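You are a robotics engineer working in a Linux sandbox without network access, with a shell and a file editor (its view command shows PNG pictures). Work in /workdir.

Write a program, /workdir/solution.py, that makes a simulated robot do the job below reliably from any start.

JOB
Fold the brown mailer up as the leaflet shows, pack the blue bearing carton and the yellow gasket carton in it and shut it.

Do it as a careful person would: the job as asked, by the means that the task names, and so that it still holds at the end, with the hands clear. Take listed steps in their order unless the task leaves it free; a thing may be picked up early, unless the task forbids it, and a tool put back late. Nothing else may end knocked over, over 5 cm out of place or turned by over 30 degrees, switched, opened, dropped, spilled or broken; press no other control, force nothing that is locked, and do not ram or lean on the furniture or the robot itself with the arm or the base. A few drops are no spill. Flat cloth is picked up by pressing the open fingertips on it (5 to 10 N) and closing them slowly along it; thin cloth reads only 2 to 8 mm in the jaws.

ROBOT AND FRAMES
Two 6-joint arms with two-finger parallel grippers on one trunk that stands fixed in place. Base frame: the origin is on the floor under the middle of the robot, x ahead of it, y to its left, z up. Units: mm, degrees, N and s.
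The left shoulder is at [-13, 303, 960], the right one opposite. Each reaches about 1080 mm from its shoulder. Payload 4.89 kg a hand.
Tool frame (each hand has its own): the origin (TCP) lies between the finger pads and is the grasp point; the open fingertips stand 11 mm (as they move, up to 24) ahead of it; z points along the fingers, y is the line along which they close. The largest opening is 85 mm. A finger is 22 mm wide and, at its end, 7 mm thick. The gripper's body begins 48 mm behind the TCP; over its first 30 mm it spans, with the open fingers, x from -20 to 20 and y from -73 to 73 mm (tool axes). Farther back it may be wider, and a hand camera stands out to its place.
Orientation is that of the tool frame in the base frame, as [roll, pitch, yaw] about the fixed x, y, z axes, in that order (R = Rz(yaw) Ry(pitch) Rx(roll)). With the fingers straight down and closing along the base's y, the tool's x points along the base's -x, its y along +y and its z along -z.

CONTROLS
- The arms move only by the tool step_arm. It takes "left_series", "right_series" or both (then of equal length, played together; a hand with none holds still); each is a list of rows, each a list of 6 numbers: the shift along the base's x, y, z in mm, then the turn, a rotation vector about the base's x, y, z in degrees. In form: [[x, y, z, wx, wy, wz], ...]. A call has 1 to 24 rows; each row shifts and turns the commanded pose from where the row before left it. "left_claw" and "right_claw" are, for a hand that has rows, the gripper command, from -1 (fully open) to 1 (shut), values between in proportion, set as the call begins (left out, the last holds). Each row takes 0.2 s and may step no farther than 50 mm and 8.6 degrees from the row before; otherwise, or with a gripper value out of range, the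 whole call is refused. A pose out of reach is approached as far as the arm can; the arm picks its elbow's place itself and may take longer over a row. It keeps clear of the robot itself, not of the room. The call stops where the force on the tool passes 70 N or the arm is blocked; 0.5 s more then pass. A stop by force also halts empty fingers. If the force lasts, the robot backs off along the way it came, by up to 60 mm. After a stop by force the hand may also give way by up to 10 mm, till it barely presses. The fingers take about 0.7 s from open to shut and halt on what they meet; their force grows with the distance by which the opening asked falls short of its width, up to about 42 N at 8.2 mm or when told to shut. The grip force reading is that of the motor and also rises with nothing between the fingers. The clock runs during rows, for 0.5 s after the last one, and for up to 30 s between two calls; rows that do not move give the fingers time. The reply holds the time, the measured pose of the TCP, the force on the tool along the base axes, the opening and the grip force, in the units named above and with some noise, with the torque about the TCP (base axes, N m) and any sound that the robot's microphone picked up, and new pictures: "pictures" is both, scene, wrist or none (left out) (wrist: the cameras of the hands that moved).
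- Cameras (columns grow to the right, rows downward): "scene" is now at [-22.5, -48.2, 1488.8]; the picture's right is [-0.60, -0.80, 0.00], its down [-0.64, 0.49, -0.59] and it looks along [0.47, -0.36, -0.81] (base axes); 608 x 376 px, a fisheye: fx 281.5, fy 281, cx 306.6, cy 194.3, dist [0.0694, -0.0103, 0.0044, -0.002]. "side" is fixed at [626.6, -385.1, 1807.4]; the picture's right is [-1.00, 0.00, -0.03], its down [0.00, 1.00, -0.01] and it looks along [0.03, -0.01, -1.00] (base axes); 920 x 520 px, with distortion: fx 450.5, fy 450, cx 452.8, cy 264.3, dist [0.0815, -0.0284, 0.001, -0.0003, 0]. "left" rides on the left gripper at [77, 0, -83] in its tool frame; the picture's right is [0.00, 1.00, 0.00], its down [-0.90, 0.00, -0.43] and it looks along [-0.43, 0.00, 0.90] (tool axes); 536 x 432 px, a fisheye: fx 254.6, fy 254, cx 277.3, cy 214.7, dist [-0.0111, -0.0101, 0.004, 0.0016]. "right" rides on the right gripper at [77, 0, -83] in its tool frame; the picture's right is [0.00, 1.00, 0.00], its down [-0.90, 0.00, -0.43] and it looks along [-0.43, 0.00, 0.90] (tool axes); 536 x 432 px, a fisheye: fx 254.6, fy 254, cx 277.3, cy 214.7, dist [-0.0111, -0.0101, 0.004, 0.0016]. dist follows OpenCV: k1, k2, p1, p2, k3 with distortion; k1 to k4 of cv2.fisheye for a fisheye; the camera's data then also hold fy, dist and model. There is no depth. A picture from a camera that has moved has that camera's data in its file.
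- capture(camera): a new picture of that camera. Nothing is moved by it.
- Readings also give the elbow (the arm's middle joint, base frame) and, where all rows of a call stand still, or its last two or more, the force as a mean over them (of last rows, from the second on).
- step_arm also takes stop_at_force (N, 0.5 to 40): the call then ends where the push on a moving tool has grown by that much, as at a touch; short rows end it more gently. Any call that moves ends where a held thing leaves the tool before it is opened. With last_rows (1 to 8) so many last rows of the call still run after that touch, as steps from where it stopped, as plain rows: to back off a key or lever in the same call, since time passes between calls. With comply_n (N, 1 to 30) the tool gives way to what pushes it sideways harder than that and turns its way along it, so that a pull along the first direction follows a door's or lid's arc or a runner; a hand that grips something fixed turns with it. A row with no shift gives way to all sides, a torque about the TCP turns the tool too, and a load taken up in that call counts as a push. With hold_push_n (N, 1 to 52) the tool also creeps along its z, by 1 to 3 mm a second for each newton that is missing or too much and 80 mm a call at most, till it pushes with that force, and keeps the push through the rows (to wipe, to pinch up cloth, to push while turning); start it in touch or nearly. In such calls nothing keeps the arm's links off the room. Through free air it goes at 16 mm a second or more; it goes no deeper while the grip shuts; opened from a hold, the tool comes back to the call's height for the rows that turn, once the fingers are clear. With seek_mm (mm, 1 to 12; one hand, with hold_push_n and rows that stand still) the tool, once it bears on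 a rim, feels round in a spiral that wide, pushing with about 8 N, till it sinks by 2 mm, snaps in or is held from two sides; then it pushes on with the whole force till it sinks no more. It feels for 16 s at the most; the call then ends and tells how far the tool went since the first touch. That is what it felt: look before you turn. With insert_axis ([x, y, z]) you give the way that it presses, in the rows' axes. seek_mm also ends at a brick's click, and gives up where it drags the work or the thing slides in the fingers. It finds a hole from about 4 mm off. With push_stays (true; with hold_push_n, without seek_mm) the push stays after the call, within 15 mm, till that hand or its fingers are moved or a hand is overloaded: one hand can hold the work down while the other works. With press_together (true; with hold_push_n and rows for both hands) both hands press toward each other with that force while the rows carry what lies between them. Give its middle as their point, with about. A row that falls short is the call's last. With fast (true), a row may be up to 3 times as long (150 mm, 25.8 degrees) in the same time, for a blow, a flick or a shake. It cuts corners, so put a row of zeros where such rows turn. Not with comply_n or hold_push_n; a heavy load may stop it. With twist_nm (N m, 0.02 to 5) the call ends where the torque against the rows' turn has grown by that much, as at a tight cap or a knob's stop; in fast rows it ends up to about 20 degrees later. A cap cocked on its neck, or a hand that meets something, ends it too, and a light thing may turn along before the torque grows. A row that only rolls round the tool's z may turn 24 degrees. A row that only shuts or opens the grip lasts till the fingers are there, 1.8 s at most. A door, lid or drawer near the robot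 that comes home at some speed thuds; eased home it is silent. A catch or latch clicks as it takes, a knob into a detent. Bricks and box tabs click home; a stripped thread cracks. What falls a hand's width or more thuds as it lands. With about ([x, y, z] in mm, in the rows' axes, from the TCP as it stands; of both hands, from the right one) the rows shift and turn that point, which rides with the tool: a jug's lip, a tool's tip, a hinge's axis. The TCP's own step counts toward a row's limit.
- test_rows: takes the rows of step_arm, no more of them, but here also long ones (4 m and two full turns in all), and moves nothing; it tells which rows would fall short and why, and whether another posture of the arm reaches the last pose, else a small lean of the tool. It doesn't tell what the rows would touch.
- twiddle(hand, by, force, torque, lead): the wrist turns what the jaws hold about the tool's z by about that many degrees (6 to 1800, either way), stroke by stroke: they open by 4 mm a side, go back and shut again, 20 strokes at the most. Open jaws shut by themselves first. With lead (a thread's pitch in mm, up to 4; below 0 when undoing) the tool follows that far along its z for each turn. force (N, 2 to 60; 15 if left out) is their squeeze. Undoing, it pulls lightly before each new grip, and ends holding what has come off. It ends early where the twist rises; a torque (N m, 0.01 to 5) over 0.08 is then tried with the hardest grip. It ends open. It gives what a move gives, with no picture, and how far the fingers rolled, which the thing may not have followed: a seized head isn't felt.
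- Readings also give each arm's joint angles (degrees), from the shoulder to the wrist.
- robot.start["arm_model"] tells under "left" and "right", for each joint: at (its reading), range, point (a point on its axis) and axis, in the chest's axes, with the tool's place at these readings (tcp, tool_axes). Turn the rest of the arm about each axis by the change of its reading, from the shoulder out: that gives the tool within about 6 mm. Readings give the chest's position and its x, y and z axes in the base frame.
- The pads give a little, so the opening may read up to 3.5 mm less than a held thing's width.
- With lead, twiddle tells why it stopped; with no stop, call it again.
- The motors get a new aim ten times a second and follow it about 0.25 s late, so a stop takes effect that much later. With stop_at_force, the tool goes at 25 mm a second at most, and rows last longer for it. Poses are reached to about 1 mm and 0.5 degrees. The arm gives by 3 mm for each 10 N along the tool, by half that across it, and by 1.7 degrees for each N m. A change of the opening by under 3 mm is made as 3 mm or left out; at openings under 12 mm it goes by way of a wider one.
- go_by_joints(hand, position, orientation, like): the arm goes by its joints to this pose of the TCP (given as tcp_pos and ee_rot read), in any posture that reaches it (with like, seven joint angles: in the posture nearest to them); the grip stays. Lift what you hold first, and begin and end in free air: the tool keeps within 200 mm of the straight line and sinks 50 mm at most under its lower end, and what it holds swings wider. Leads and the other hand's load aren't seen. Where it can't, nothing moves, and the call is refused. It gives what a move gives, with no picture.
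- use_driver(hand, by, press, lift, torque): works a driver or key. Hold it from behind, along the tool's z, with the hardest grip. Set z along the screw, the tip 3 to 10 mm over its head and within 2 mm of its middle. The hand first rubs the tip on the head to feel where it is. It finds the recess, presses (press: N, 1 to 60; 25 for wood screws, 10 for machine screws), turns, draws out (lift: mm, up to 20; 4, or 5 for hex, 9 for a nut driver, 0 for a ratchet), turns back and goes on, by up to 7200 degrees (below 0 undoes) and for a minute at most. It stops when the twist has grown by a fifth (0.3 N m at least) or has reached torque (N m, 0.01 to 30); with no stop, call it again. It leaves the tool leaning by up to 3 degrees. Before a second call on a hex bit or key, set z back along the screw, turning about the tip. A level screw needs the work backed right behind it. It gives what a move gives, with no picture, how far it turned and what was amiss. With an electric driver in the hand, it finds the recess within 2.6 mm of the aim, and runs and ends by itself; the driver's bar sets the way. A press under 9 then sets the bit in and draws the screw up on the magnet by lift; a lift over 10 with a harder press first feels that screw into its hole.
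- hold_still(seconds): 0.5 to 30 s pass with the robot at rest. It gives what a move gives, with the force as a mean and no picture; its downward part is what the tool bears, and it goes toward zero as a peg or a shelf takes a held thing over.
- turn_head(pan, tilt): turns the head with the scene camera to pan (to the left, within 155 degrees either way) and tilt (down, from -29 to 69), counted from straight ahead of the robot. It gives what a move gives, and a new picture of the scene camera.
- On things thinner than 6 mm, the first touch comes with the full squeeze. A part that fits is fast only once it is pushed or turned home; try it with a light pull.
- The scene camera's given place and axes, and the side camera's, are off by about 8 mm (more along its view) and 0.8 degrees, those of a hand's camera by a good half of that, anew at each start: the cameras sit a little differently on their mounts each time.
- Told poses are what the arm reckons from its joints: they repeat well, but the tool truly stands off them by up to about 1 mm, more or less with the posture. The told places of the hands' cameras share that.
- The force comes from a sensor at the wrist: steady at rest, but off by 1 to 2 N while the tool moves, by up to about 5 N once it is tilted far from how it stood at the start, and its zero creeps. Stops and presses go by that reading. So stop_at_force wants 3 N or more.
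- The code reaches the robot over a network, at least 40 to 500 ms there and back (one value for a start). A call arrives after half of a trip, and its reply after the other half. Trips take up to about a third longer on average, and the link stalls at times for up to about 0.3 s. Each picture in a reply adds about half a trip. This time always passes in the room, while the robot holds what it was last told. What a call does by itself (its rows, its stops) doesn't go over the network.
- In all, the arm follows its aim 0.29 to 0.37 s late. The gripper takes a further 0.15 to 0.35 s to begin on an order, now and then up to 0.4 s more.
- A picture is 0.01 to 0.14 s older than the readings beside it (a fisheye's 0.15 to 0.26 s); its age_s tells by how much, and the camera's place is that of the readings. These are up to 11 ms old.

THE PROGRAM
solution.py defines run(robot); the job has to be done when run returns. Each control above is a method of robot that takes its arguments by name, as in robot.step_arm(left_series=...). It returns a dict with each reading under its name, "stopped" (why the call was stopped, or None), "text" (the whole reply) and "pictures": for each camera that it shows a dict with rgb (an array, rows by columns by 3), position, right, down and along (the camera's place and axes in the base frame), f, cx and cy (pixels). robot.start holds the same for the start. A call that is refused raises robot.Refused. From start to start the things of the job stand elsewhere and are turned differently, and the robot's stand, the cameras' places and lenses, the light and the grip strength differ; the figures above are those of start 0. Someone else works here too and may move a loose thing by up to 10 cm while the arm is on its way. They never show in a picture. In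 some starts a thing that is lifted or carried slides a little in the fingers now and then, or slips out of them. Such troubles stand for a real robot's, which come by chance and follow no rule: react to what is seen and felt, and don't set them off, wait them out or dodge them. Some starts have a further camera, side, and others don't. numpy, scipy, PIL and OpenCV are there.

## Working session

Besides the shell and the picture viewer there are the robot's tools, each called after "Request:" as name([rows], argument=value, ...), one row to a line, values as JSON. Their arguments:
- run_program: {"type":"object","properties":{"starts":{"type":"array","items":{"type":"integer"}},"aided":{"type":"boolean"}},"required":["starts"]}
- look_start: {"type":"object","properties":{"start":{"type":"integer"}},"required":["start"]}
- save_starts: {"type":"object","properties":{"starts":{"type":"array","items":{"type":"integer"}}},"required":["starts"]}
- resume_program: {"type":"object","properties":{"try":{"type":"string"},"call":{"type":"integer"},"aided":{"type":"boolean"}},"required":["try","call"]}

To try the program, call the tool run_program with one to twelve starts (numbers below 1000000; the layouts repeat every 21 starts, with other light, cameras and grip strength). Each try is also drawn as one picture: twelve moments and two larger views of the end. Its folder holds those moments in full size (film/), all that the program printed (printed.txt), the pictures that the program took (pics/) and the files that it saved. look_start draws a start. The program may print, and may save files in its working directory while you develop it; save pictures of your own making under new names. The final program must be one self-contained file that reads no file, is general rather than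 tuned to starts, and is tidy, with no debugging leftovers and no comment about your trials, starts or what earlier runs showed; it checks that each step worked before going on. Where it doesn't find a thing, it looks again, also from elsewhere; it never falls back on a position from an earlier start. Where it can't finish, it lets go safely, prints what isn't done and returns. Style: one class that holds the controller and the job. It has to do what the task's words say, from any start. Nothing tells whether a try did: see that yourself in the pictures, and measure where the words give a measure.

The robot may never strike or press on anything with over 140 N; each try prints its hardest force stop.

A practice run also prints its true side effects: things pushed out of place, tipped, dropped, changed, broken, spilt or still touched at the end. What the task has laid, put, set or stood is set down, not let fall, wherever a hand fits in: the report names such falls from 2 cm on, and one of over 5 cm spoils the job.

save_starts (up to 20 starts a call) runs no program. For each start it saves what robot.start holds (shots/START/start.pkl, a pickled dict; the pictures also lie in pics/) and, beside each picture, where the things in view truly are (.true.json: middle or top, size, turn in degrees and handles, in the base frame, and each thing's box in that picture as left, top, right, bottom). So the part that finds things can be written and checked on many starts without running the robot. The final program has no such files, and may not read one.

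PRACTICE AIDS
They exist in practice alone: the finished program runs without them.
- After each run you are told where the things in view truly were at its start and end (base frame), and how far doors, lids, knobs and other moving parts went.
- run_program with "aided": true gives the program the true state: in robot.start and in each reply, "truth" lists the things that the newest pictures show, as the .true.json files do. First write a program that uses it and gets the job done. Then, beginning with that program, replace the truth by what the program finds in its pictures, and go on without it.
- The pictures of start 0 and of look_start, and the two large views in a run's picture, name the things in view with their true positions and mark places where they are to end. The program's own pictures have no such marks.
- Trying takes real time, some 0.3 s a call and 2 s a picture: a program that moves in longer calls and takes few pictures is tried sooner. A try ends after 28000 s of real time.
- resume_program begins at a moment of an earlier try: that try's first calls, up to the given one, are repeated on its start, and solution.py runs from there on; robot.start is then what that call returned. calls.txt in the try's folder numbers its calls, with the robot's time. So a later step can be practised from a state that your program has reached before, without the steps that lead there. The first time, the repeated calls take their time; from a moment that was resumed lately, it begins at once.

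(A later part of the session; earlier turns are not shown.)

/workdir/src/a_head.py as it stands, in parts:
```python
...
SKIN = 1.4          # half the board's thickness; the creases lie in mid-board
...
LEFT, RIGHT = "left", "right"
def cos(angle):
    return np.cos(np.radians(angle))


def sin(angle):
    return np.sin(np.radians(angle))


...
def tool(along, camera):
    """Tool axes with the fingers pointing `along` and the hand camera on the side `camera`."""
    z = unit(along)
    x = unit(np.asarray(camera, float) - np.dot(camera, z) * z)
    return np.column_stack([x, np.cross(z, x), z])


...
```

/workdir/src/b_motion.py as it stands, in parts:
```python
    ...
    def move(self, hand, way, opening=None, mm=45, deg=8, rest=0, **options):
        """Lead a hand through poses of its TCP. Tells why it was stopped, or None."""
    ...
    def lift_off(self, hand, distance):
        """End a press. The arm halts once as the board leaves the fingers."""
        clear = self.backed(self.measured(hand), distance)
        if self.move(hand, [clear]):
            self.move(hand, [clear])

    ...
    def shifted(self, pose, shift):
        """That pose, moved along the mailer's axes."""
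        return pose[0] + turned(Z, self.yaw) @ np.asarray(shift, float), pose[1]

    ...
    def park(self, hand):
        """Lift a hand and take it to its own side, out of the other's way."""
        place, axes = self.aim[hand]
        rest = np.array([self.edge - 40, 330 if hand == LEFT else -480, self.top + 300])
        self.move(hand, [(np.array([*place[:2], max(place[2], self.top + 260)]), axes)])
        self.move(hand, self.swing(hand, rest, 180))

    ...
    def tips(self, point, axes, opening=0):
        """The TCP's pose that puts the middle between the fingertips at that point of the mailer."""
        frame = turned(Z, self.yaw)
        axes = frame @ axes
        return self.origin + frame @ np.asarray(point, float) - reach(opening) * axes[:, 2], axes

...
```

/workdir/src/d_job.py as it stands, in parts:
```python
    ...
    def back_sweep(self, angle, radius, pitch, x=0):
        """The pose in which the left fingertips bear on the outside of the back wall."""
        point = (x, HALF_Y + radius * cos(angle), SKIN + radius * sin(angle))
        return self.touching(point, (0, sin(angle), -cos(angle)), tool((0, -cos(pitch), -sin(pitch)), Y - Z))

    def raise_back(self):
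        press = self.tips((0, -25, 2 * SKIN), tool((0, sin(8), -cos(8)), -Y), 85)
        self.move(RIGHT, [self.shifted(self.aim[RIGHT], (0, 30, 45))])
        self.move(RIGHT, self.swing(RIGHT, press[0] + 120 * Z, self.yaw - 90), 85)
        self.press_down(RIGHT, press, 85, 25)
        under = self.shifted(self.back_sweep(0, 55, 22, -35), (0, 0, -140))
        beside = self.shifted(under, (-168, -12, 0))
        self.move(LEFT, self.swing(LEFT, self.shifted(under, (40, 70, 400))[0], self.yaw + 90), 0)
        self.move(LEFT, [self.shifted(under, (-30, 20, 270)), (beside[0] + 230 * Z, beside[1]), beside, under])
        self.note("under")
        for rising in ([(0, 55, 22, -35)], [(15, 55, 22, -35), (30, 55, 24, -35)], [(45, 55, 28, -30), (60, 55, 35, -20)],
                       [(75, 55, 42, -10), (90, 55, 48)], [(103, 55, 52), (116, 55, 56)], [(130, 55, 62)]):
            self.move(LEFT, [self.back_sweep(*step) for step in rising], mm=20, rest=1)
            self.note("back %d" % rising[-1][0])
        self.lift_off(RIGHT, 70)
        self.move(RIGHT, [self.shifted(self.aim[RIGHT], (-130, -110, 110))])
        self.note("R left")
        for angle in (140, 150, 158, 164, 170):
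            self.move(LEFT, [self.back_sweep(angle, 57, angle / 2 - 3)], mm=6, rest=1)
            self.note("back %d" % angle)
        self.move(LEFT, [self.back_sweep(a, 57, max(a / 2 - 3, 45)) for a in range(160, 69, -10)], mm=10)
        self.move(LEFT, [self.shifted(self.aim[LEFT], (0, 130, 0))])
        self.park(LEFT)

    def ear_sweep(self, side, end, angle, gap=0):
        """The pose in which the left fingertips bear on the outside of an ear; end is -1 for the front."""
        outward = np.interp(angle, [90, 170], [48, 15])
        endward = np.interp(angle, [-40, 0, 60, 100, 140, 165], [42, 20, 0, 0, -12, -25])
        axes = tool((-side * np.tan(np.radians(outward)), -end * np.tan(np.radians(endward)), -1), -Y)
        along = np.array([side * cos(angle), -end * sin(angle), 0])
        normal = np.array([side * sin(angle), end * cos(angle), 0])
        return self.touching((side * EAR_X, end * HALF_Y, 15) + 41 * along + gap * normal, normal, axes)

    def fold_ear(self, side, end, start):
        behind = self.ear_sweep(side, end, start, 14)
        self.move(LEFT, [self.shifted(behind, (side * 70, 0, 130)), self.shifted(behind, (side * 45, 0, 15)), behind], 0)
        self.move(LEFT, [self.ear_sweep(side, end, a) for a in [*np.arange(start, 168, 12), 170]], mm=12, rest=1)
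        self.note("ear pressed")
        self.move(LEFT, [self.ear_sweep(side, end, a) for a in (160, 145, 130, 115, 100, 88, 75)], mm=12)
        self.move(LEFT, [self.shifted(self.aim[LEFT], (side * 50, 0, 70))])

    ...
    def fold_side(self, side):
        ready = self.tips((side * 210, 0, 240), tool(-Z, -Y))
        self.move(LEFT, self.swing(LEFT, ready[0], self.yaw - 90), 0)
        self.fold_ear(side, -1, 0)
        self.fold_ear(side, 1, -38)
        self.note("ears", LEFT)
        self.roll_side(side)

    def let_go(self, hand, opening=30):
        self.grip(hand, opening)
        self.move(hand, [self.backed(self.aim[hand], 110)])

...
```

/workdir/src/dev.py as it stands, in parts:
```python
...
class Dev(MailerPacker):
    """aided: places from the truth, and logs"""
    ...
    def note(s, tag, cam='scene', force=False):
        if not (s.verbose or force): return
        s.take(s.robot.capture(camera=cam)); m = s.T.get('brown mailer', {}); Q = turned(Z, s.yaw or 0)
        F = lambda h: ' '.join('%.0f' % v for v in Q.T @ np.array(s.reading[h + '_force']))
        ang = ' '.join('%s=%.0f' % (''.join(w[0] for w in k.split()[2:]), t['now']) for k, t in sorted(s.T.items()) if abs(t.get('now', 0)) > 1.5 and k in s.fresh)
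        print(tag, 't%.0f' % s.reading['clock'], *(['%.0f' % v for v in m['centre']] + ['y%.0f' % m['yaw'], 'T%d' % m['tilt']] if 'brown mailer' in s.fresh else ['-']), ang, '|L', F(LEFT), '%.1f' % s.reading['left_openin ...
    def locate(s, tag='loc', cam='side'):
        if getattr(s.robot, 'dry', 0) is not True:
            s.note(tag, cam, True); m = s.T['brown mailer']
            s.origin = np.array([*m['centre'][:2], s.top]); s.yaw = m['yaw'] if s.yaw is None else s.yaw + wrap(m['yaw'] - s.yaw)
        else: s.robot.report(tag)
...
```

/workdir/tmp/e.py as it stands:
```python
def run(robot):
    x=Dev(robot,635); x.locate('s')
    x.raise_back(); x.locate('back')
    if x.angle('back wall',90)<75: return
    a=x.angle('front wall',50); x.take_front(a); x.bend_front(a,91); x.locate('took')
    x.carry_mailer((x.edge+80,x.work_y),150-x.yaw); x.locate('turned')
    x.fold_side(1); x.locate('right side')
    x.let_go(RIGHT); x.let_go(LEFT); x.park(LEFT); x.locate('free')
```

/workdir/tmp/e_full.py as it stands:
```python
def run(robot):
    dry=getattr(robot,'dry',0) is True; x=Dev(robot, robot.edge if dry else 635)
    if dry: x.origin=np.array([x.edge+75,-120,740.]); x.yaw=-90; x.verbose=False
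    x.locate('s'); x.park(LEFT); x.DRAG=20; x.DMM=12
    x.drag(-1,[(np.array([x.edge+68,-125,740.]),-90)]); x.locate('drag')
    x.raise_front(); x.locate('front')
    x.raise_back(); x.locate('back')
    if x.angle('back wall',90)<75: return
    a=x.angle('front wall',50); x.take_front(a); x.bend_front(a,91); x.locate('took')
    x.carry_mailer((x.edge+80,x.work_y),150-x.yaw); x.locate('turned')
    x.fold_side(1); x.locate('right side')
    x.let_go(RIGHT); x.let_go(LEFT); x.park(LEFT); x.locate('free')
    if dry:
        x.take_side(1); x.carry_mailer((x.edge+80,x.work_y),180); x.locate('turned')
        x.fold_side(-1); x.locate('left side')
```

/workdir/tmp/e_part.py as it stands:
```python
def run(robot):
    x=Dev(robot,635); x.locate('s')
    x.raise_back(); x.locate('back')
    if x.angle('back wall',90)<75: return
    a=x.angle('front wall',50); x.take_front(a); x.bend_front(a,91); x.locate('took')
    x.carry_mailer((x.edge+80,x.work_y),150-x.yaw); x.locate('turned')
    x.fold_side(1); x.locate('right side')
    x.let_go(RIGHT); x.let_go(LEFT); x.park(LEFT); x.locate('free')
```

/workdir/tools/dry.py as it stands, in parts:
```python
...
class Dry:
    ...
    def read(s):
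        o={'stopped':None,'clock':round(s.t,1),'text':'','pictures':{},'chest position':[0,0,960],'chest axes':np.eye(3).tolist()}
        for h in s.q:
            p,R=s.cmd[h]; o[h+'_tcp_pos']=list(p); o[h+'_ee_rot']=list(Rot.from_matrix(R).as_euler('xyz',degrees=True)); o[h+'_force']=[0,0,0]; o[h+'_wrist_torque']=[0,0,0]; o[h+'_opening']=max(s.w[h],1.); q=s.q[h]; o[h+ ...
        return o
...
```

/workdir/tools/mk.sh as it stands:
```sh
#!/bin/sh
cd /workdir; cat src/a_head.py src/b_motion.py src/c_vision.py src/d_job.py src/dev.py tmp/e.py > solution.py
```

Request:
resume_program(try="runs/025_start4", call=67, aided=true)

```text
start 4: the program ran to its end; ended at 182 s after 38 calls; force stops 0; side effects: none; picture: runs/029_start4/film.png
truly, at the start (base frame, mm): brown mailer middle [789.0, -264.0, 741.0], turned -86.0 degrees; blue bearing carton middle [809.0, 65.0, 749.0], turned 123.0 degrees; brown mailer inside top [793.0, -263.0, 743.0], turned -86.0 degrees; yellow gasket carton middle [760.0, -614.0, 750.0], turned 70.0 degrees; brown mailer left inner wall middle [777.0, -70.0, 741.0], turned to 0.0 degrees (shut 90.0, open 0.0); brown mailer left front ear middle [695.0, -154.0, 741.0], turned to -0.0 degrees (shut 90.0, open 0.0); brown mailer left wall top middle [779.0, -104.0, 741.0], turned to 0.0 degrees (shut 90.0, open 0.0); brown mailer left outer wall middle [781.0, -139.0, 741.0], turned to -0.0 degrees (shut 90.0, open 0.0); brown mailer right front ear middle [710.0, -384.0, 741.0], turned to -0.0 degrees (shut 90.0, open 0.0); brown mailer front wall middle [701.0, -269.0, 741.0], turned to 0.0 degrees (shut 90.0, open 0.0); brown mailer left back ear middle [868.0, -143.0, 741.0], turned to 0.0 degrees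 (shut 90.0, open 0.0); brown mailer right inner wall middle [801.0, -457.0, 741.0], turned to 0.0 degrees (shut 90.0, open 0.0); brown mailer right wall top middle [799.0, -423.0, 741.0], turned to 0.0 degrees (shut 90.0, open 0.0); brown mailer right outer wall middle [797.0, -388.0, 741.0], turned to -0.0 degrees (shut 90.0, open 0.0)
truly, at the end (base frame, mm): brown mailer middle [831.0, -205.0, 741.0], turned 55.0 degrees; blue bearing carton middle [800.0, 235.0, 749.0], turned 90.0 degrees; brown mailer inside top [827.0, -203.0, 743.0], turned 55.0 degrees; yellow gasket carton middle [760.0, -614.0, 750.0], turned 70.0 degrees; brown mailer left lid wing middle [669.0, -220.0, 838.0], turned to 0.4 degrees (shut 90.0, open 0.0); brown mailer left back ear middle [706.0, -258.0, 768.0], turned to 0.5 degrees (shut 90.0, open 0.0); brown mailer left front ear middle [828.0, -344.0, 763.0], turned to 0.0 degrees (shut 90.0, open 0.0); brown mailer left outer wall middle [759.0, -308.0, 741.0], turned to -0.0 degrees (shut 90.0, open 0.0); brown mailer left wall top middle [739.0, -336.0, 742.0], turned to 0.1 degrees (shut 90.0, open 0.0); brown mailer left inner wall middle [719.0, -364.0, 742.0], turned to 0.0 degrees (shut 90.0, open 0.0); brown mailer lid middle [729.0, -134.0, 838.0], turned to -9.6 degrees (shut 90.0, open 0.0); brown mailer back wall middle [771.0, -164.0, 769.0], turned to 59.6 degrees (shut 90.0, open 0.0); brown mailer tuck flap middle [686.0, -104.0, 901.0], turned to -0.3 degrees (shut 90.0, open 0.0); brown mailer front wall middle [895.0, -250.0, 764.0], turned to 46.3 degrees (shut 90.0, open 0.0); brown mailer right lid wing middle [790.0, -48.0, 838.0], turned to 0.1 degrees (shut 90.0, open 0.0); brown mailer right back ear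 middle [838.0, -70.0, 768.0], turned to 0.1 degrees (shut 90.0, open 0.0)
truly, parts that move: brown mailer left inner wall turns from 90 (shut) to 0 (open) degrees: 0 at the start, 0 to 0 on the way, 0 at the end; brown mailer left front ear turns from 90 (shut) to 0 (open) degrees: -0 at the start, -0 to 0.1 on the way, 0 at the end; brown mailer left wall top turns from 90 (shut) to 0 (open) degrees: 0 at the start, 0 to 0.2 on the way, 0.1 at the end; brown mailer left outer wall turns from 90 (shut) to 0 (open) degrees: -0 at the start, -0 to 0.2 on the way, -0 at the end; brown mailer right front ear turns from 90 (shut) to 0 (open) degrees: -0 at the start, -0 to 0.1 on the way, 0.1 at the end; brown mailer front wall turns from 90 (shut) to 0 (open) degrees: 0 at the start, 0 to 46.5 on the way, 46.3 at the end; brown mailer left back ear turns from 90 (shut) to 0 (open) degrees: 0 at the start, 0 to 0.5 on the way, 0.5 at the end; brown mailer right inner wall turns from 90 (shut) to 0 (open) degrees: 0 at the start, 0 to 0 on the way, -0 at the end
s t122 711 -122 742 y55 T0 fw=46 |L -0 0 -1 74.2 |R 1 1 -1 30.0
under t141 711 -122 741 y55 T0 fw=46 |L -2 1 -3 0.0 |R -5 1 25 86.1
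back 0 t144 711 -122 741 y55 T0 bw=24 fw=46 l=10 |L -2 2 -5 0.0 |R -4 2 25 86.1
back 30 t146 711 -122 741 y55 T0 bw=34 fw=46 l=10 |L -2 2 -5 0.0 |R -4 1 25 86.1
back 60 t148 711 -122 742 y54 T1 bw=58 fw=46 |L -4 4 -6 0.0 |R -3 1 25 86.1
back 90 t150 711 -122 741 y54 T0 bw=89 fw=46 |L -2 4 -2 0.0 |R -3 1 24 86.1
back 116 t152 711 -122 741 y54 T0 bw=113 fw=46 l=-10 |L 0 9 -1 0.0 |R -2 0 24 86.1
back 130 t154 711 -122 741 y54 T0 bw=125 fw=46 l=-31 |L -1 12 4 0.0 |R -1 -1 24 86.1
  OFF r [-2.3 -0.2 -4.8] 0.9 156.3 [ 0.5  0.9 -0.5]
R left t158 779 -169 742 y55 T0 bw=76 fw=46 l=-11 |L 0 1 -1 0.0 |R 0 0 -0 85.1
back 140 t161 792 -179 741 y55 T0 bw=76 l=-10 |L 0 1 -1 0.0 |R 1 1 -0 85.1
back 150 t163 804 -187 742 y55 T0 bw=76 l=-9 |L -0 1 -1 0.0 |R 1 1 -0 85.1
back 158 t165 813 -193 742 y55 T0 bw=76 l=-9 |L -0 1 -1 0.0 |R 1 1 -0 85.1
back 164 t167 823 -200 742 y55 T0 bw=76 l=-9 |L 0 0 -1 0.0 |R 1 1 -0 85.1
back 170 t169 831 -205 742 y55 T0 bw=77 l=-9 |L 0 1 -1 0.0 |R 1 1 -0 85.1
back t181 831 -205 741 y55 T0 bw=60 fw=46 l=-10 |L 0 0 -1 0.0 |R 1 1 0 85.1
```

```bash
cd /workdir; python3 - <<'E'
s=open('/workdir/src/d_job.py').read()
a=s.index('        self.note("under")'); b=s.index("    def ear_sweep")
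s=s[:a]+'''        rising = [(0, 55, 22, -35), (15, 55, 22, -35), (30, 55, 24, -35), (45, 55, 28, -30), (60, 55, 35, -20),
                  (75, 55, 42, -10), (90, 55, 48), (103, 55, 52), (116, 55, 56), (130, 55, 60), (145, 55, 64)]
        self.move(LEFT, [self.back_sweep(*step) for step in rising], mm=20, rest=1)
        self.note("back 145")
        for angle in (155, 162, 168, 174):
            self.move(LEFT, [self.back_sweep(angle, 55 - (angle - 155) * 0.6, 70)], mm=6, rest=1)
            self.note("back %d" % angle)
        self.move(LEFT, [self.back_sweep(a, 50, min(a / 2 - 5, 70)) for a in range(160, 69, -10)], mm=10)
        self.move(LEFT, [self.shifted(self.back_sweep(60, 50, 28), (0, 130, -20))])
        self.lift_off(RIGHT, 70)
        self.move(RIGHT, [self.shifted(self.aim[RIGHT], (-100, -80, 110))])
        self.park(LEFT)

'''+s[b:]
s=s.replace("self.tips((0, -25, 2 * SKIN), tool((0, sin(8), -cos(8)), -Y), 85)","self.tips((0, -27, 2 * SKIN + 3), tool((0, sin(16), -cos(16)), -Y), 85)")
open('/workdir/src/d_job.py','w').write(s)
E
cp tmp/e_full.py tmp/e.py; tools/mk.sh; V=1 python3 tools/dry.py 635 | grep -A12 "^back"; cp tmp/e_part.py tmp/e.py; tools/mk.sh
```

```text
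back           t  74 r err  0.0 jump   8 table   60 gap  301 body  394 sing  53 margins [158  61  55 147  80  28]
back           t  74 l err  0.0 jump  15 table   63 gap   12 body   73 sing  78 margins [121  25  31  26  68 167]
       ('raise_back:274', 'left') [ 12. 331.  58.  69.] (np.int64(3), np.int64(3))
       ('raise_back:276', 'left') [ 18. 330.  59.  73.] (np.int64(3), np.int64(3))
took           t  84 r err  0.0 jump  10 table   52 gap  335 body  357 sing  53 margins [161  60  61 120  80  35]
turned         t  88 r err  0.0 jump   7 table   94 gap  335 body  369 sing  69 margins [160  52  45 125  94  33]
right side     t 142 l err  0.0 jump  14 table   48 gap   10 body   34 sing  43 margins [115  42  31  18  33  72]
       ('fold_ear:293', 'left') [ 10.  72.  33. 222.] (np.int64(3), np.int64(6))
free           t 154 r err  0.0 jump   8 table   94 gap   49 body  363 sing  76 margins [160  50  25 140  93  31]
free           t 154 l err  0.0 jump   6 table   75 gap   84 body  351 sing  90 margins [140  62  58 149  80  85]
turned         t 171 r err  0.0 jump   9 table   98 gap  275 body  340 sing  73 margins [150  53  33 139  75  35]
left side      t 224 l err  0.0 jump  13 table   21 gap   24 body   34 sing  43 margins [122  42  31  17  53  72]
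       ('fold_ear:294', 'left') [ 24. 281.  54.  58.] (np.int64(3), np.int64(2))
```

Request:
resume_program(try="runs/025_start4", call=67, aided=true)

```text
start 4: the program ran to its end; ended at 276 s after 79 calls; force stops 0; side effects: none; picture: runs/030_start4/film.png
truly, at the start (base frame, mm): brown mailer middle [789.0, -264.0, 741.0], turned -86.0 degrees; blue bearing carton middle [809.0, 65.0, 749.0], turned 123.0 degrees; brown mailer inside top [793.0, -263.0, 743.0], turned -86.0 degrees; yellow gasket carton middle [760.0, -614.0, 750.0], turned 70.0 degrees; brown mailer left inner wall middle [777.0, -70.0, 741.0], turned to 0.0 degrees (shut 90.0, open 0.0); brown mailer left front ear middle [695.0, -154.0, 741.0], turned to -0.0 degrees (shut 90.0, open 0.0); brown mailer left wall top middle [779.0, -104.0, 741.0], turned to 0.0 degrees (shut 90.0, open 0.0); brown mailer left outer wall middle [781.0, -139.0, 741.0], turned to -0.0 degrees (shut 90.0, open 0.0); brown mailer right front ear middle [710.0, -384.0, 741.0], turned to -0.0 degrees (shut 90.0, open 0.0); brown mailer front wall middle [701.0, -269.0, 741.0], turned to 0.0 degrees (shut 90.0, open 0.0); brown mailer left back ear middle [868.0, -143.0, 741.0], turned to 0.0 degrees (shut 90.0, open 0.0); brown mailer right inner wall middle [801.0, -457.0, 741.0], turned to 0.0 degrees (shut 90.0, open 0.0); brown mailer right wall top middle [799.0, -423.0, 741.0], turned to 0.0 degrees (shut 90.0, open 0.0); brown mailer right outer wall middle [797.0, -388.0, 741.0], turned to -0.0 degrees (shut 90.0, open 0.0)
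truly, at the end (base frame, mm): brown mailer middle [703.0, -112.0, 742.0], turned 151.0 degrees; blue bearing carton middle [800.0, 235.0, 749.0], turned 90.0 degrees; brown mailer inside top [701.0, -116.0, 743.0], turned 151.0 degrees; yellow gasket carton middle [760.0, -614.0, 750.0], turned 70.0 degrees; brown mailer left front ear middle [841.0, -101.0, 764.0], turned to 0.1 degrees (shut 90.0, open 0.0); brown mailer left lid wing middle [744.0, -255.0, 844.0], turned to 0.4 degrees (shut 90.0, open 0.0); brown mailer left outer wall middle [812.0, -174.0, 742.0], turned to 0.4 degrees (shut 90.0, open 0.0); brown mailer left wall top middle [843.0, -191.0, 742.0], turned to 0.2 degrees (shut 90.0, open 0.0); brown mailer front wall middle [741.0, -45.0, 764.0], turned to 46.8 degrees (shut 90.0, open 0.0); brown mailer left back ear middle [765.0, -231.0, 769.0], turned to -30.0 degrees (shut 90.0, open 0.0); brown mailer left inner wall middle [873.0, -207.0, 742.0], turned to 0.0 degrees (shut 90.0, open 0.0); brown mailer lid middle [652.0, -203.0, 843.0], turned to -35.2 degrees (shut 90.0, open 0.0); brown mailer back wall middle [673.0, -166.0, 773.0], turned to 81.4 degrees (shut 90.0, open 0.0); brown mailer right front ear middle [654.0, -17.0, 781.0], turned to 89.9 degrees (shut 90.0, open 0.0); brown mailer tuck flap middle [625.0, -253.0, 903.0], turned to 1.1 degrees (shut 90.0, open 0.0); brown mailer right back ear middle [609.0, -101.0, 775.0], turned to 93.9 degrees (shut 90.0, open 0.0)
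truly, parts that move: brown mailer left inner wall turns from 90 (shut) to 0 (open) degrees: 0 at the start, 0 to 0 on the way, 0 at the end; brown mailer left front ear turns from 90 (shut) to 0 (open) degrees: -0 at the start, -0 to 0.1 on the way, 0.1 at the end; brown mailer left wall top turns from 90 (shut) to 0 (open) degrees: 0 at the start, 0 to 0.2 on the way, 0.2 at the end; brown mailer left outer wall turns from 90 (shut) to 0 (open) degrees: -0 at the start, -0 to 0.8 on the way, 0.4 at the end; brown mailer right front ear turns from 90 (shut) to 0 (open) degrees: -0 at the start, -0 to 168 on the way, 89.9 at the end; brown mailer front wall turns from 90 (shut) to 0 (open) degrees: 0 at the start, 0 to 90.5 on the way, 46.8 at the end; brown mailer left back ear turns from 90 (shut) to 0 (open) degrees: 0 at the start, -68.1 to 0.5 on the way, -30 at the end; brown mailer right inner wall turns from 90 (shut) to 0 (open) degrees: 0 at the start, 0 to 61.8 on the way, 42.9 at the end
7 fw=46 lbe=-63 l=-67 rbe=-63 tf=2 |L 1 28 11 0.0 |R -1 -14 22 86.1
  OFF l [0.7 0.3 4.1] 1.2 154.2 [-17.3  13.   16. ]
back 174 t154 714 -124 741 y54 T0 bw=158 fw=46 lbe=-68 l=-69 rbe=-68 tf=2 |L 1 22 16 0.0 |R -1 -14 22 86.1
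  OFF r [-3.3  0.2 -4.4] 0.7 162.0 [0.4 0.6 0.1]
back t170 714 -124 741 y54 T0 bw=86 fw=46 lbe=-35 l=-36 |L 0 0 -0 0.0 |R 1 0 0 85.1
took t185 715 -124 742 y54 T0 bw=83 fw=90 lbe=-35 l=-35 rbe=-35 |L -0 0 -1 0.0 |R 1 -1 1 3.3
turned t189 715 -122 742 y150 T0 bw=80 fw=90 lbe=-35 l=-36 rbe=-35 |L 0 -0 -1 0.0 |R 1 1 4 3.3
ear pressed t202 716 -122 742 y150 T0 bw=80 fw=90 lbe=-35 rbe=-35 rfe=168 |L 1 1 -1 0.0 |R -0 -1 3 3.3
ear pressed t216 716 -122 742 y150 T0 bw=80 fw=90 l=-35 rbe=164 rfe=90 |L 1 -2 -1 0.0 |R 0 -1 5 2.6
ears t221 715 -122 742 y150 T0 bw=80 fw=90 lbe=-35 rbe=88 rfe=71 |L 1 1 -2 0.0 |R 1 -0 5 3.3
roll 45 t228 714 -123 742 y150 T1 bw=81 fw=88 lbe=-33 rbe=88 rfe=72 riw=13 row=15 rwt=45 |L 2 2 -4 55.1 |R 0 -2 6 3.6
roll 90 t231 715 -123 742 y150 T0 bw=81 fw=90 lbe=-33 rbe=88 rfe=73 riw=9 row=11 rwt=100 |L 3 1 -2 55.1 |R -0 0 4 3.3
roll 120 t233 716 -122 742 y150 T0 bw=81 fw=90 lbe=-33 rbe=88 rfe=73 riw=9 row=10 rwt=115 |L 2 1 -2 55.1 |R -0 0 5 3.3
roll 150 t235 716 -122 742 y150 T0 bw=81 fw=90 l=-35 rbe=88 rfe=74 riw=8 row=8 rwt=123 |L 2 1 -1 55.1 |R -0 -0 4 3.3
roll 180 t237 716 -122 742 y150 T0 bw=81 fw=90 l=-35 rbe=88 rfe=82 riw=8 row=4 rwt=134 |L 1 0 -0 55.1 |R 0 -0 4 3.3
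roll 212 t240 716 -122 742 y150 T0 bw=81 fw=90 l=-35 rbe=88 rfe=84 riw=8 rwt=141 |L 1 -1 0 55.1 |R 1 -1 4 3.3
squeeze 43 t244 716 -121 742 y150 T0 bw=81 fw=90 l=-35 rbe=92 rfe=92 riw=7 row=3 rwt=147 |L 1 0 0 43.2 |R -0 -2 2 3.3
squeeze 31 t248 716 -121 741 y150 T0 bw=81 fw=90 l=-35 rbe=99 rfe=100 riw=7 rwt=156 |L 1 -1 0 31.7 |R -0 -1 3 3.3
squeeze 20 t252 716 -121 742 y150 T0 bw=81 fw=90 lbe=-33 rbe=104 rfe=106 riw=17 rwt=156 |L 2 -0 6 21.1 |R -1 -1 3 3.3
  OFF l [ 2.3 -1.7  2.7] 0.5 256.4 [ 4.3 -3.4  7.4]
squeeze 10 t256 714 -121 743 y150 T1 bw=80 fw=89 lbe=-31 rbe=101 rfe=102 riw=23 row=-6 rwt=151 |L -5 1 7 13.5 |R 2 -1 7 3.3
squeezed t259 714 -121 742 y149 T0 bw=81 fw=90 lbe=-30 rbe=96 rfe=96 riw=61 rwt=115 |L -4 0 7 3.6 |R 5 -1 4 3.3
right side t259 714 -121 742 y149 T0 bw=82 fw=90 lbe=-30 rbe=96 rfe=95 riw=61 rwt=114 |L -4 0 7 3.6 |R 5 -1 4 3.3
  OFF l [ 1.9 -1.6  3.1] 0.2 267.5 [ 0.   0.5 -0.5]
  OFF l [-1.1  1.3 -3.2] 0.0 269.1 [-0.1  0.8 -0.7]
free t275 703 -112 742 y151 T0 bw=81 fw=47 lbe=-30 l=-35 rbe=94 rfe=90 |L 0 -1 -0 30.0 |R 0 -1 0 30.0
```

```bash
cd /workdir; grep -n "189\.\|188\.\|190\." runs/030_start4/calls.txt | head; python3 - <<'E'
s=open('/workdir/src/d_job.py').read()
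s=s.replace("endward = np.interp(angle, [-40, 0, 60, 100, 140, 165], [42, 20, 0, 0, -12, -25])","endward = np.interp(angle, [-40, 0, 60, 130, 150, 170], [40, 20, 0, 0, -10, -25])\n        radius = np.interp(angle, [40, 90, 130, 165], [40, 30, 30, 40])")
s=s.replace("+ 41 * along +","+ radius * along +").replace("[*np.arange(start, 168, 12), 170]]","[*np.arange(start, 168, 12), 173 + 3 * end + 2]]")
s=s.replace("self.shifted(behind, (side * 70, 0, 130))","self.shifted(behind, (side * 90, -10 * end, 90))")
s=s.replace("self.fold_ear(side, 1, -38)","self.fold_ear(side, 1, -36)")
open('/workdir/src/d_job.py','w').write(s)
E
cat > tmp/e.py <<'E'
def run(robot):
    x=Dev(robot,635); x.locate('s')
    x.fold_side(1); x.locate('right side')
    x.let_go(RIGHT); x.let_go(LEFT); x.park(LEFT); x.locate('free'); x.note('end')
E
tools/mk.sh
```

```text
98:98 188.9 s step_arm
99:99 189.4 s capture
```

```bash
cd /workdir; ls; cat src/a_head.py src/b_motion.py
```

```text
pics
runs
shots
solution.py
src
start0
tmp
tools
"""Fold a roll-end mailer from its flat blank, pack two cartons in it and shut it."""
import cv2
import numpy as np
from scipy.spatial.transform import Rotation

# The mailer, in mm. Its frame: origin under the middle of the base, x to its right wall, y to the lid.
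SKIN = 1.4          # half the board's thickness; the creases lie in mid-board
HALF_X, HALF_Y = 93.2, 56.5
WALL = 62.8         # height of the front and back walls
SIDE, RIM = 63.1, 6.7   # height of an outer side wall, width of the top of the double wall
EAR_X, WING_X = 89.8, 81.9
LID, TUCK = 109.8, 56.0

X, Y, Z = np.eye(3)
LEFT, RIGHT = "left", "right"


def cos(angle):
    return np.cos(np.radians(angle))


def sin(angle):
    return np.sin(np.radians(angle))


def wrap(angle, period=360):
    return (angle + period / 2) % period - period / 2


def unit(vector):
    return np.asarray(vector, float) / np.linalg.norm(vector)


def turned(axis, angle):
    return Rotation.from_rotvec(unit(axis) * np.radians(angle)).as_matrix()


def tool(along, camera):
    """Tool axes with the fingers pointing `along` and the hand camera on the side `camera`."""
    z = unit(along)
    x = unit(np.asarray(camera, float) - np.dot(camera, z) * z)
    return np.column_stack([x, np.cross(z, x), z])


def downward(bearing):
    """Fingers straight down, the hand camera toward that bearing."""
    return tool(-Z, (cos(bearing), sin(bearing), 0))


def reach(opening):
    """How far the fingertips stand ahead of the TCP."""
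    return np.interp(opening, [0, 10, 30, 42, 52, 65, 75, 85], [23.5, 23.7, 22.8, 21.6, 19.8, 17, 14.1, 10.7])


class Unfinished(Exception):
    """A step could not be done."""


class MailerPacker:
    """The right hand holds and turns the mailer at the table's edge, the left hand folds it."""

    def __init__(self, robot):
        self.robot = robot
        self.reading = robot.start
        self.aim = {hand: self.measured(hand) for hand in (LEFT, RIGHT)}
        self.top = None         # height of the table
        self.edge = None        # x of its front edge
        self.origin = None      # the mailer's frame
        self.yaw = None
        self.fold = {}          # its creases' angles

    # ------------------------------------------------------------------ motion

    def measured(self, hand):
        axes = Rotation.from_euler("xyz", self.reading[hand + "_ee_rot"], degrees=True).as_matrix()
        return np.array(self.reading[hand + "_tcp_pos"], float), axes

    def rows(self, hand, way, mm, deg):
        """Rows that lead the hand through the poses of `way`, with the pose after each row."""
        place, axes = self.aim[hand]
        rows, poses = [], []
        for goal, goal_axes in way:
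            shift = goal - place
            turn = Rotation.from_matrix(goal_axes @ axes.T).as_rotvec(degrees=True)
            count = int(max(1, np.ceil(np.linalg.norm(shift) / mm), np.ceil(np.linalg.norm(turn) / deg)))
            for k in np.arange(1, count + 1) / count:
                rows.append([float(v) for v in np.r_[shift, turn] / count])
                poses.append((place + k * shift, Rotation.from_rotvec(k * turn, degrees=True).as_matrix() @ axes))
            place, axes = goal, goal_axes
        return rows, poses

    def commanded(self, hand):
        """The pose that the arm is being held to: where it stands, less what it has given to the load."""
        place, axes = self.measured(hand)
        load = np.asarray(self.reading[hand + "_force"]) @ axes
        return place - axes @ (load * [0.15, 0.15, 0.3]), axes

    def move(self, hand, way, opening=None, mm=45, deg=8, rest=0, **options):
        """Lead a hand through poses of its TCP. Tells why it was stopped, or None."""
        rows, poses = self.rows(hand, way or [self.aim[hand]], mm, deg)
        rows += [[0.0] * 6] * rest
        poses += poses[-1:] * rest
        if opening is not None:
            options[hand + "_claw"] = float(np.clip(1 - opening / 42.5, -1, 1))
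        for first in range(0, len(rows), 24):
            self.reading = self.robot.step_arm(**{hand + "_series": rows[first:first + 24]}, **options)
            if self.reading["stopped"]:
                self.aim = {either: self.measured(either) for either in self.aim}
                return self.reading["stopped"]
            short = [text for key, text in self.reading.items() if "out of reach" in key]
            if short:
                self.aim[hand] = self.measured(hand)
                raise Unfinished(f"the {hand} hand fell short: {short[0]}")
            self.aim[hand] = poses[first:first + 24][-1]
        self.check_aim(hand)
        return None

    def check_aim(self, hand):
        """Presses and stops shift the commanded pose; an unloaded hand shows where it is."""
        place, axes = self.measured(hand)
        unloaded = np.linalg.norm(self.reading[hand + "_force"]) < 6 and np.linalg.norm(self.reading[hand + "_wrist_torque"]) < 0.5
        if unloaded and np.linalg.norm(place - self.aim[hand][0]) > 2.5:
            self.aim[hand] = place, axes

    def lift_off(self, hand, distance):
        """End a press. The arm halts once as the board leaves the fingers."""
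        clear = self.backed(self.measured(hand), distance)
        if self.move(hand, [clear]):
            self.move(hand, [clear])

    def grip(self, hand, opening):
        """Set the jaws and tell the opening that they reached."""
        self.move(hand, [], opening, rest=4)
        return self.reading[hand + "_opening"]

    def shifted(self, pose, shift):
        """That pose, moved along the mailer's axes."""
        return pose[0] + turned(Z, self.yaw) @ np.asarray(shift, float), pose[1]

    @staticmethod
    def backed(pose, distance):
        """That pose, drawn back along the fingers."""
        return pose[0] - distance * pose[1][:, 2], pose[1]

    def swing(self, hand, place, bearing):
        """Poses to fingers-down at `place`; the camera never passes the bearing where the wrist's roll ends."""
        start, axes = self.aim[hand]
        upright = Rotation.align_vectors([-Z], [axes[:, 2]])[0].as_matrix() @ axes
        now = self.unwound(hand, start, np.degrees(np.arctan2(upright[1, 0], upright[0, 0])))
        goal = self.unwound(hand, place, bearing)
        lean = Rotation.from_matrix(upright.T @ axes).as_rotvec()
        return [(start + k * (np.asarray(place, float) - start),
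                 downward(now + k * (goal - now)) @ Rotation.from_rotvec((1 - k) * lean).as_matrix())
                for k in (1 / 3, 2 / 3, 1)]

    def unwound(self, hand, place, bearing):
        """That bearing, counted within half a turn of the direction from `place` to the arm's own base."""
        to_base = np.array([60, 420 if hand == LEFT else -420]) - place[:2]
        middle = np.degrees(np.arctan2(to_base[1], to_base[0])) % 360
        return middle + wrap(bearing - middle)

    def park(self, hand):
        """Lift a hand and take it to its own side, out of the other's way."""
        place, axes = self.aim[hand]
        rest = np.array([self.edge - 40, 330 if hand == LEFT else -480, self.top + 300])
        self.move(hand, [(np.array([*place[:2], max(place[2], self.top + 260)]), axes)])
        self.move(hand, self.swing(hand, rest, 180))

    # ------------------------------------------------- poses in the mailer's frame

    def tips(self, point, axes, opening=0):
        """The TCP's pose that puts the middle between the fingertips at that point of the mailer."""
        frame = turned(Z, self.yaw)
        axes = frame @ axes
        return self.origin + frame @ np.asarray(point, float) - reach(opening) * axes[:, 2], axes

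    def touching(self, point, normal, axes):
        """The pose in which the shut fingertips' nearest corner lies on a panel at that mid-board point."""
        normal = np.asarray(normal, float)
        corner = np.clip(normal @ axes[:, :2] / 0.15, -1, 1) * [11, 7]
        return self.tips(np.asarray(point, float) + SKIN * normal + axes[:, :2] @ corner, axes)
```

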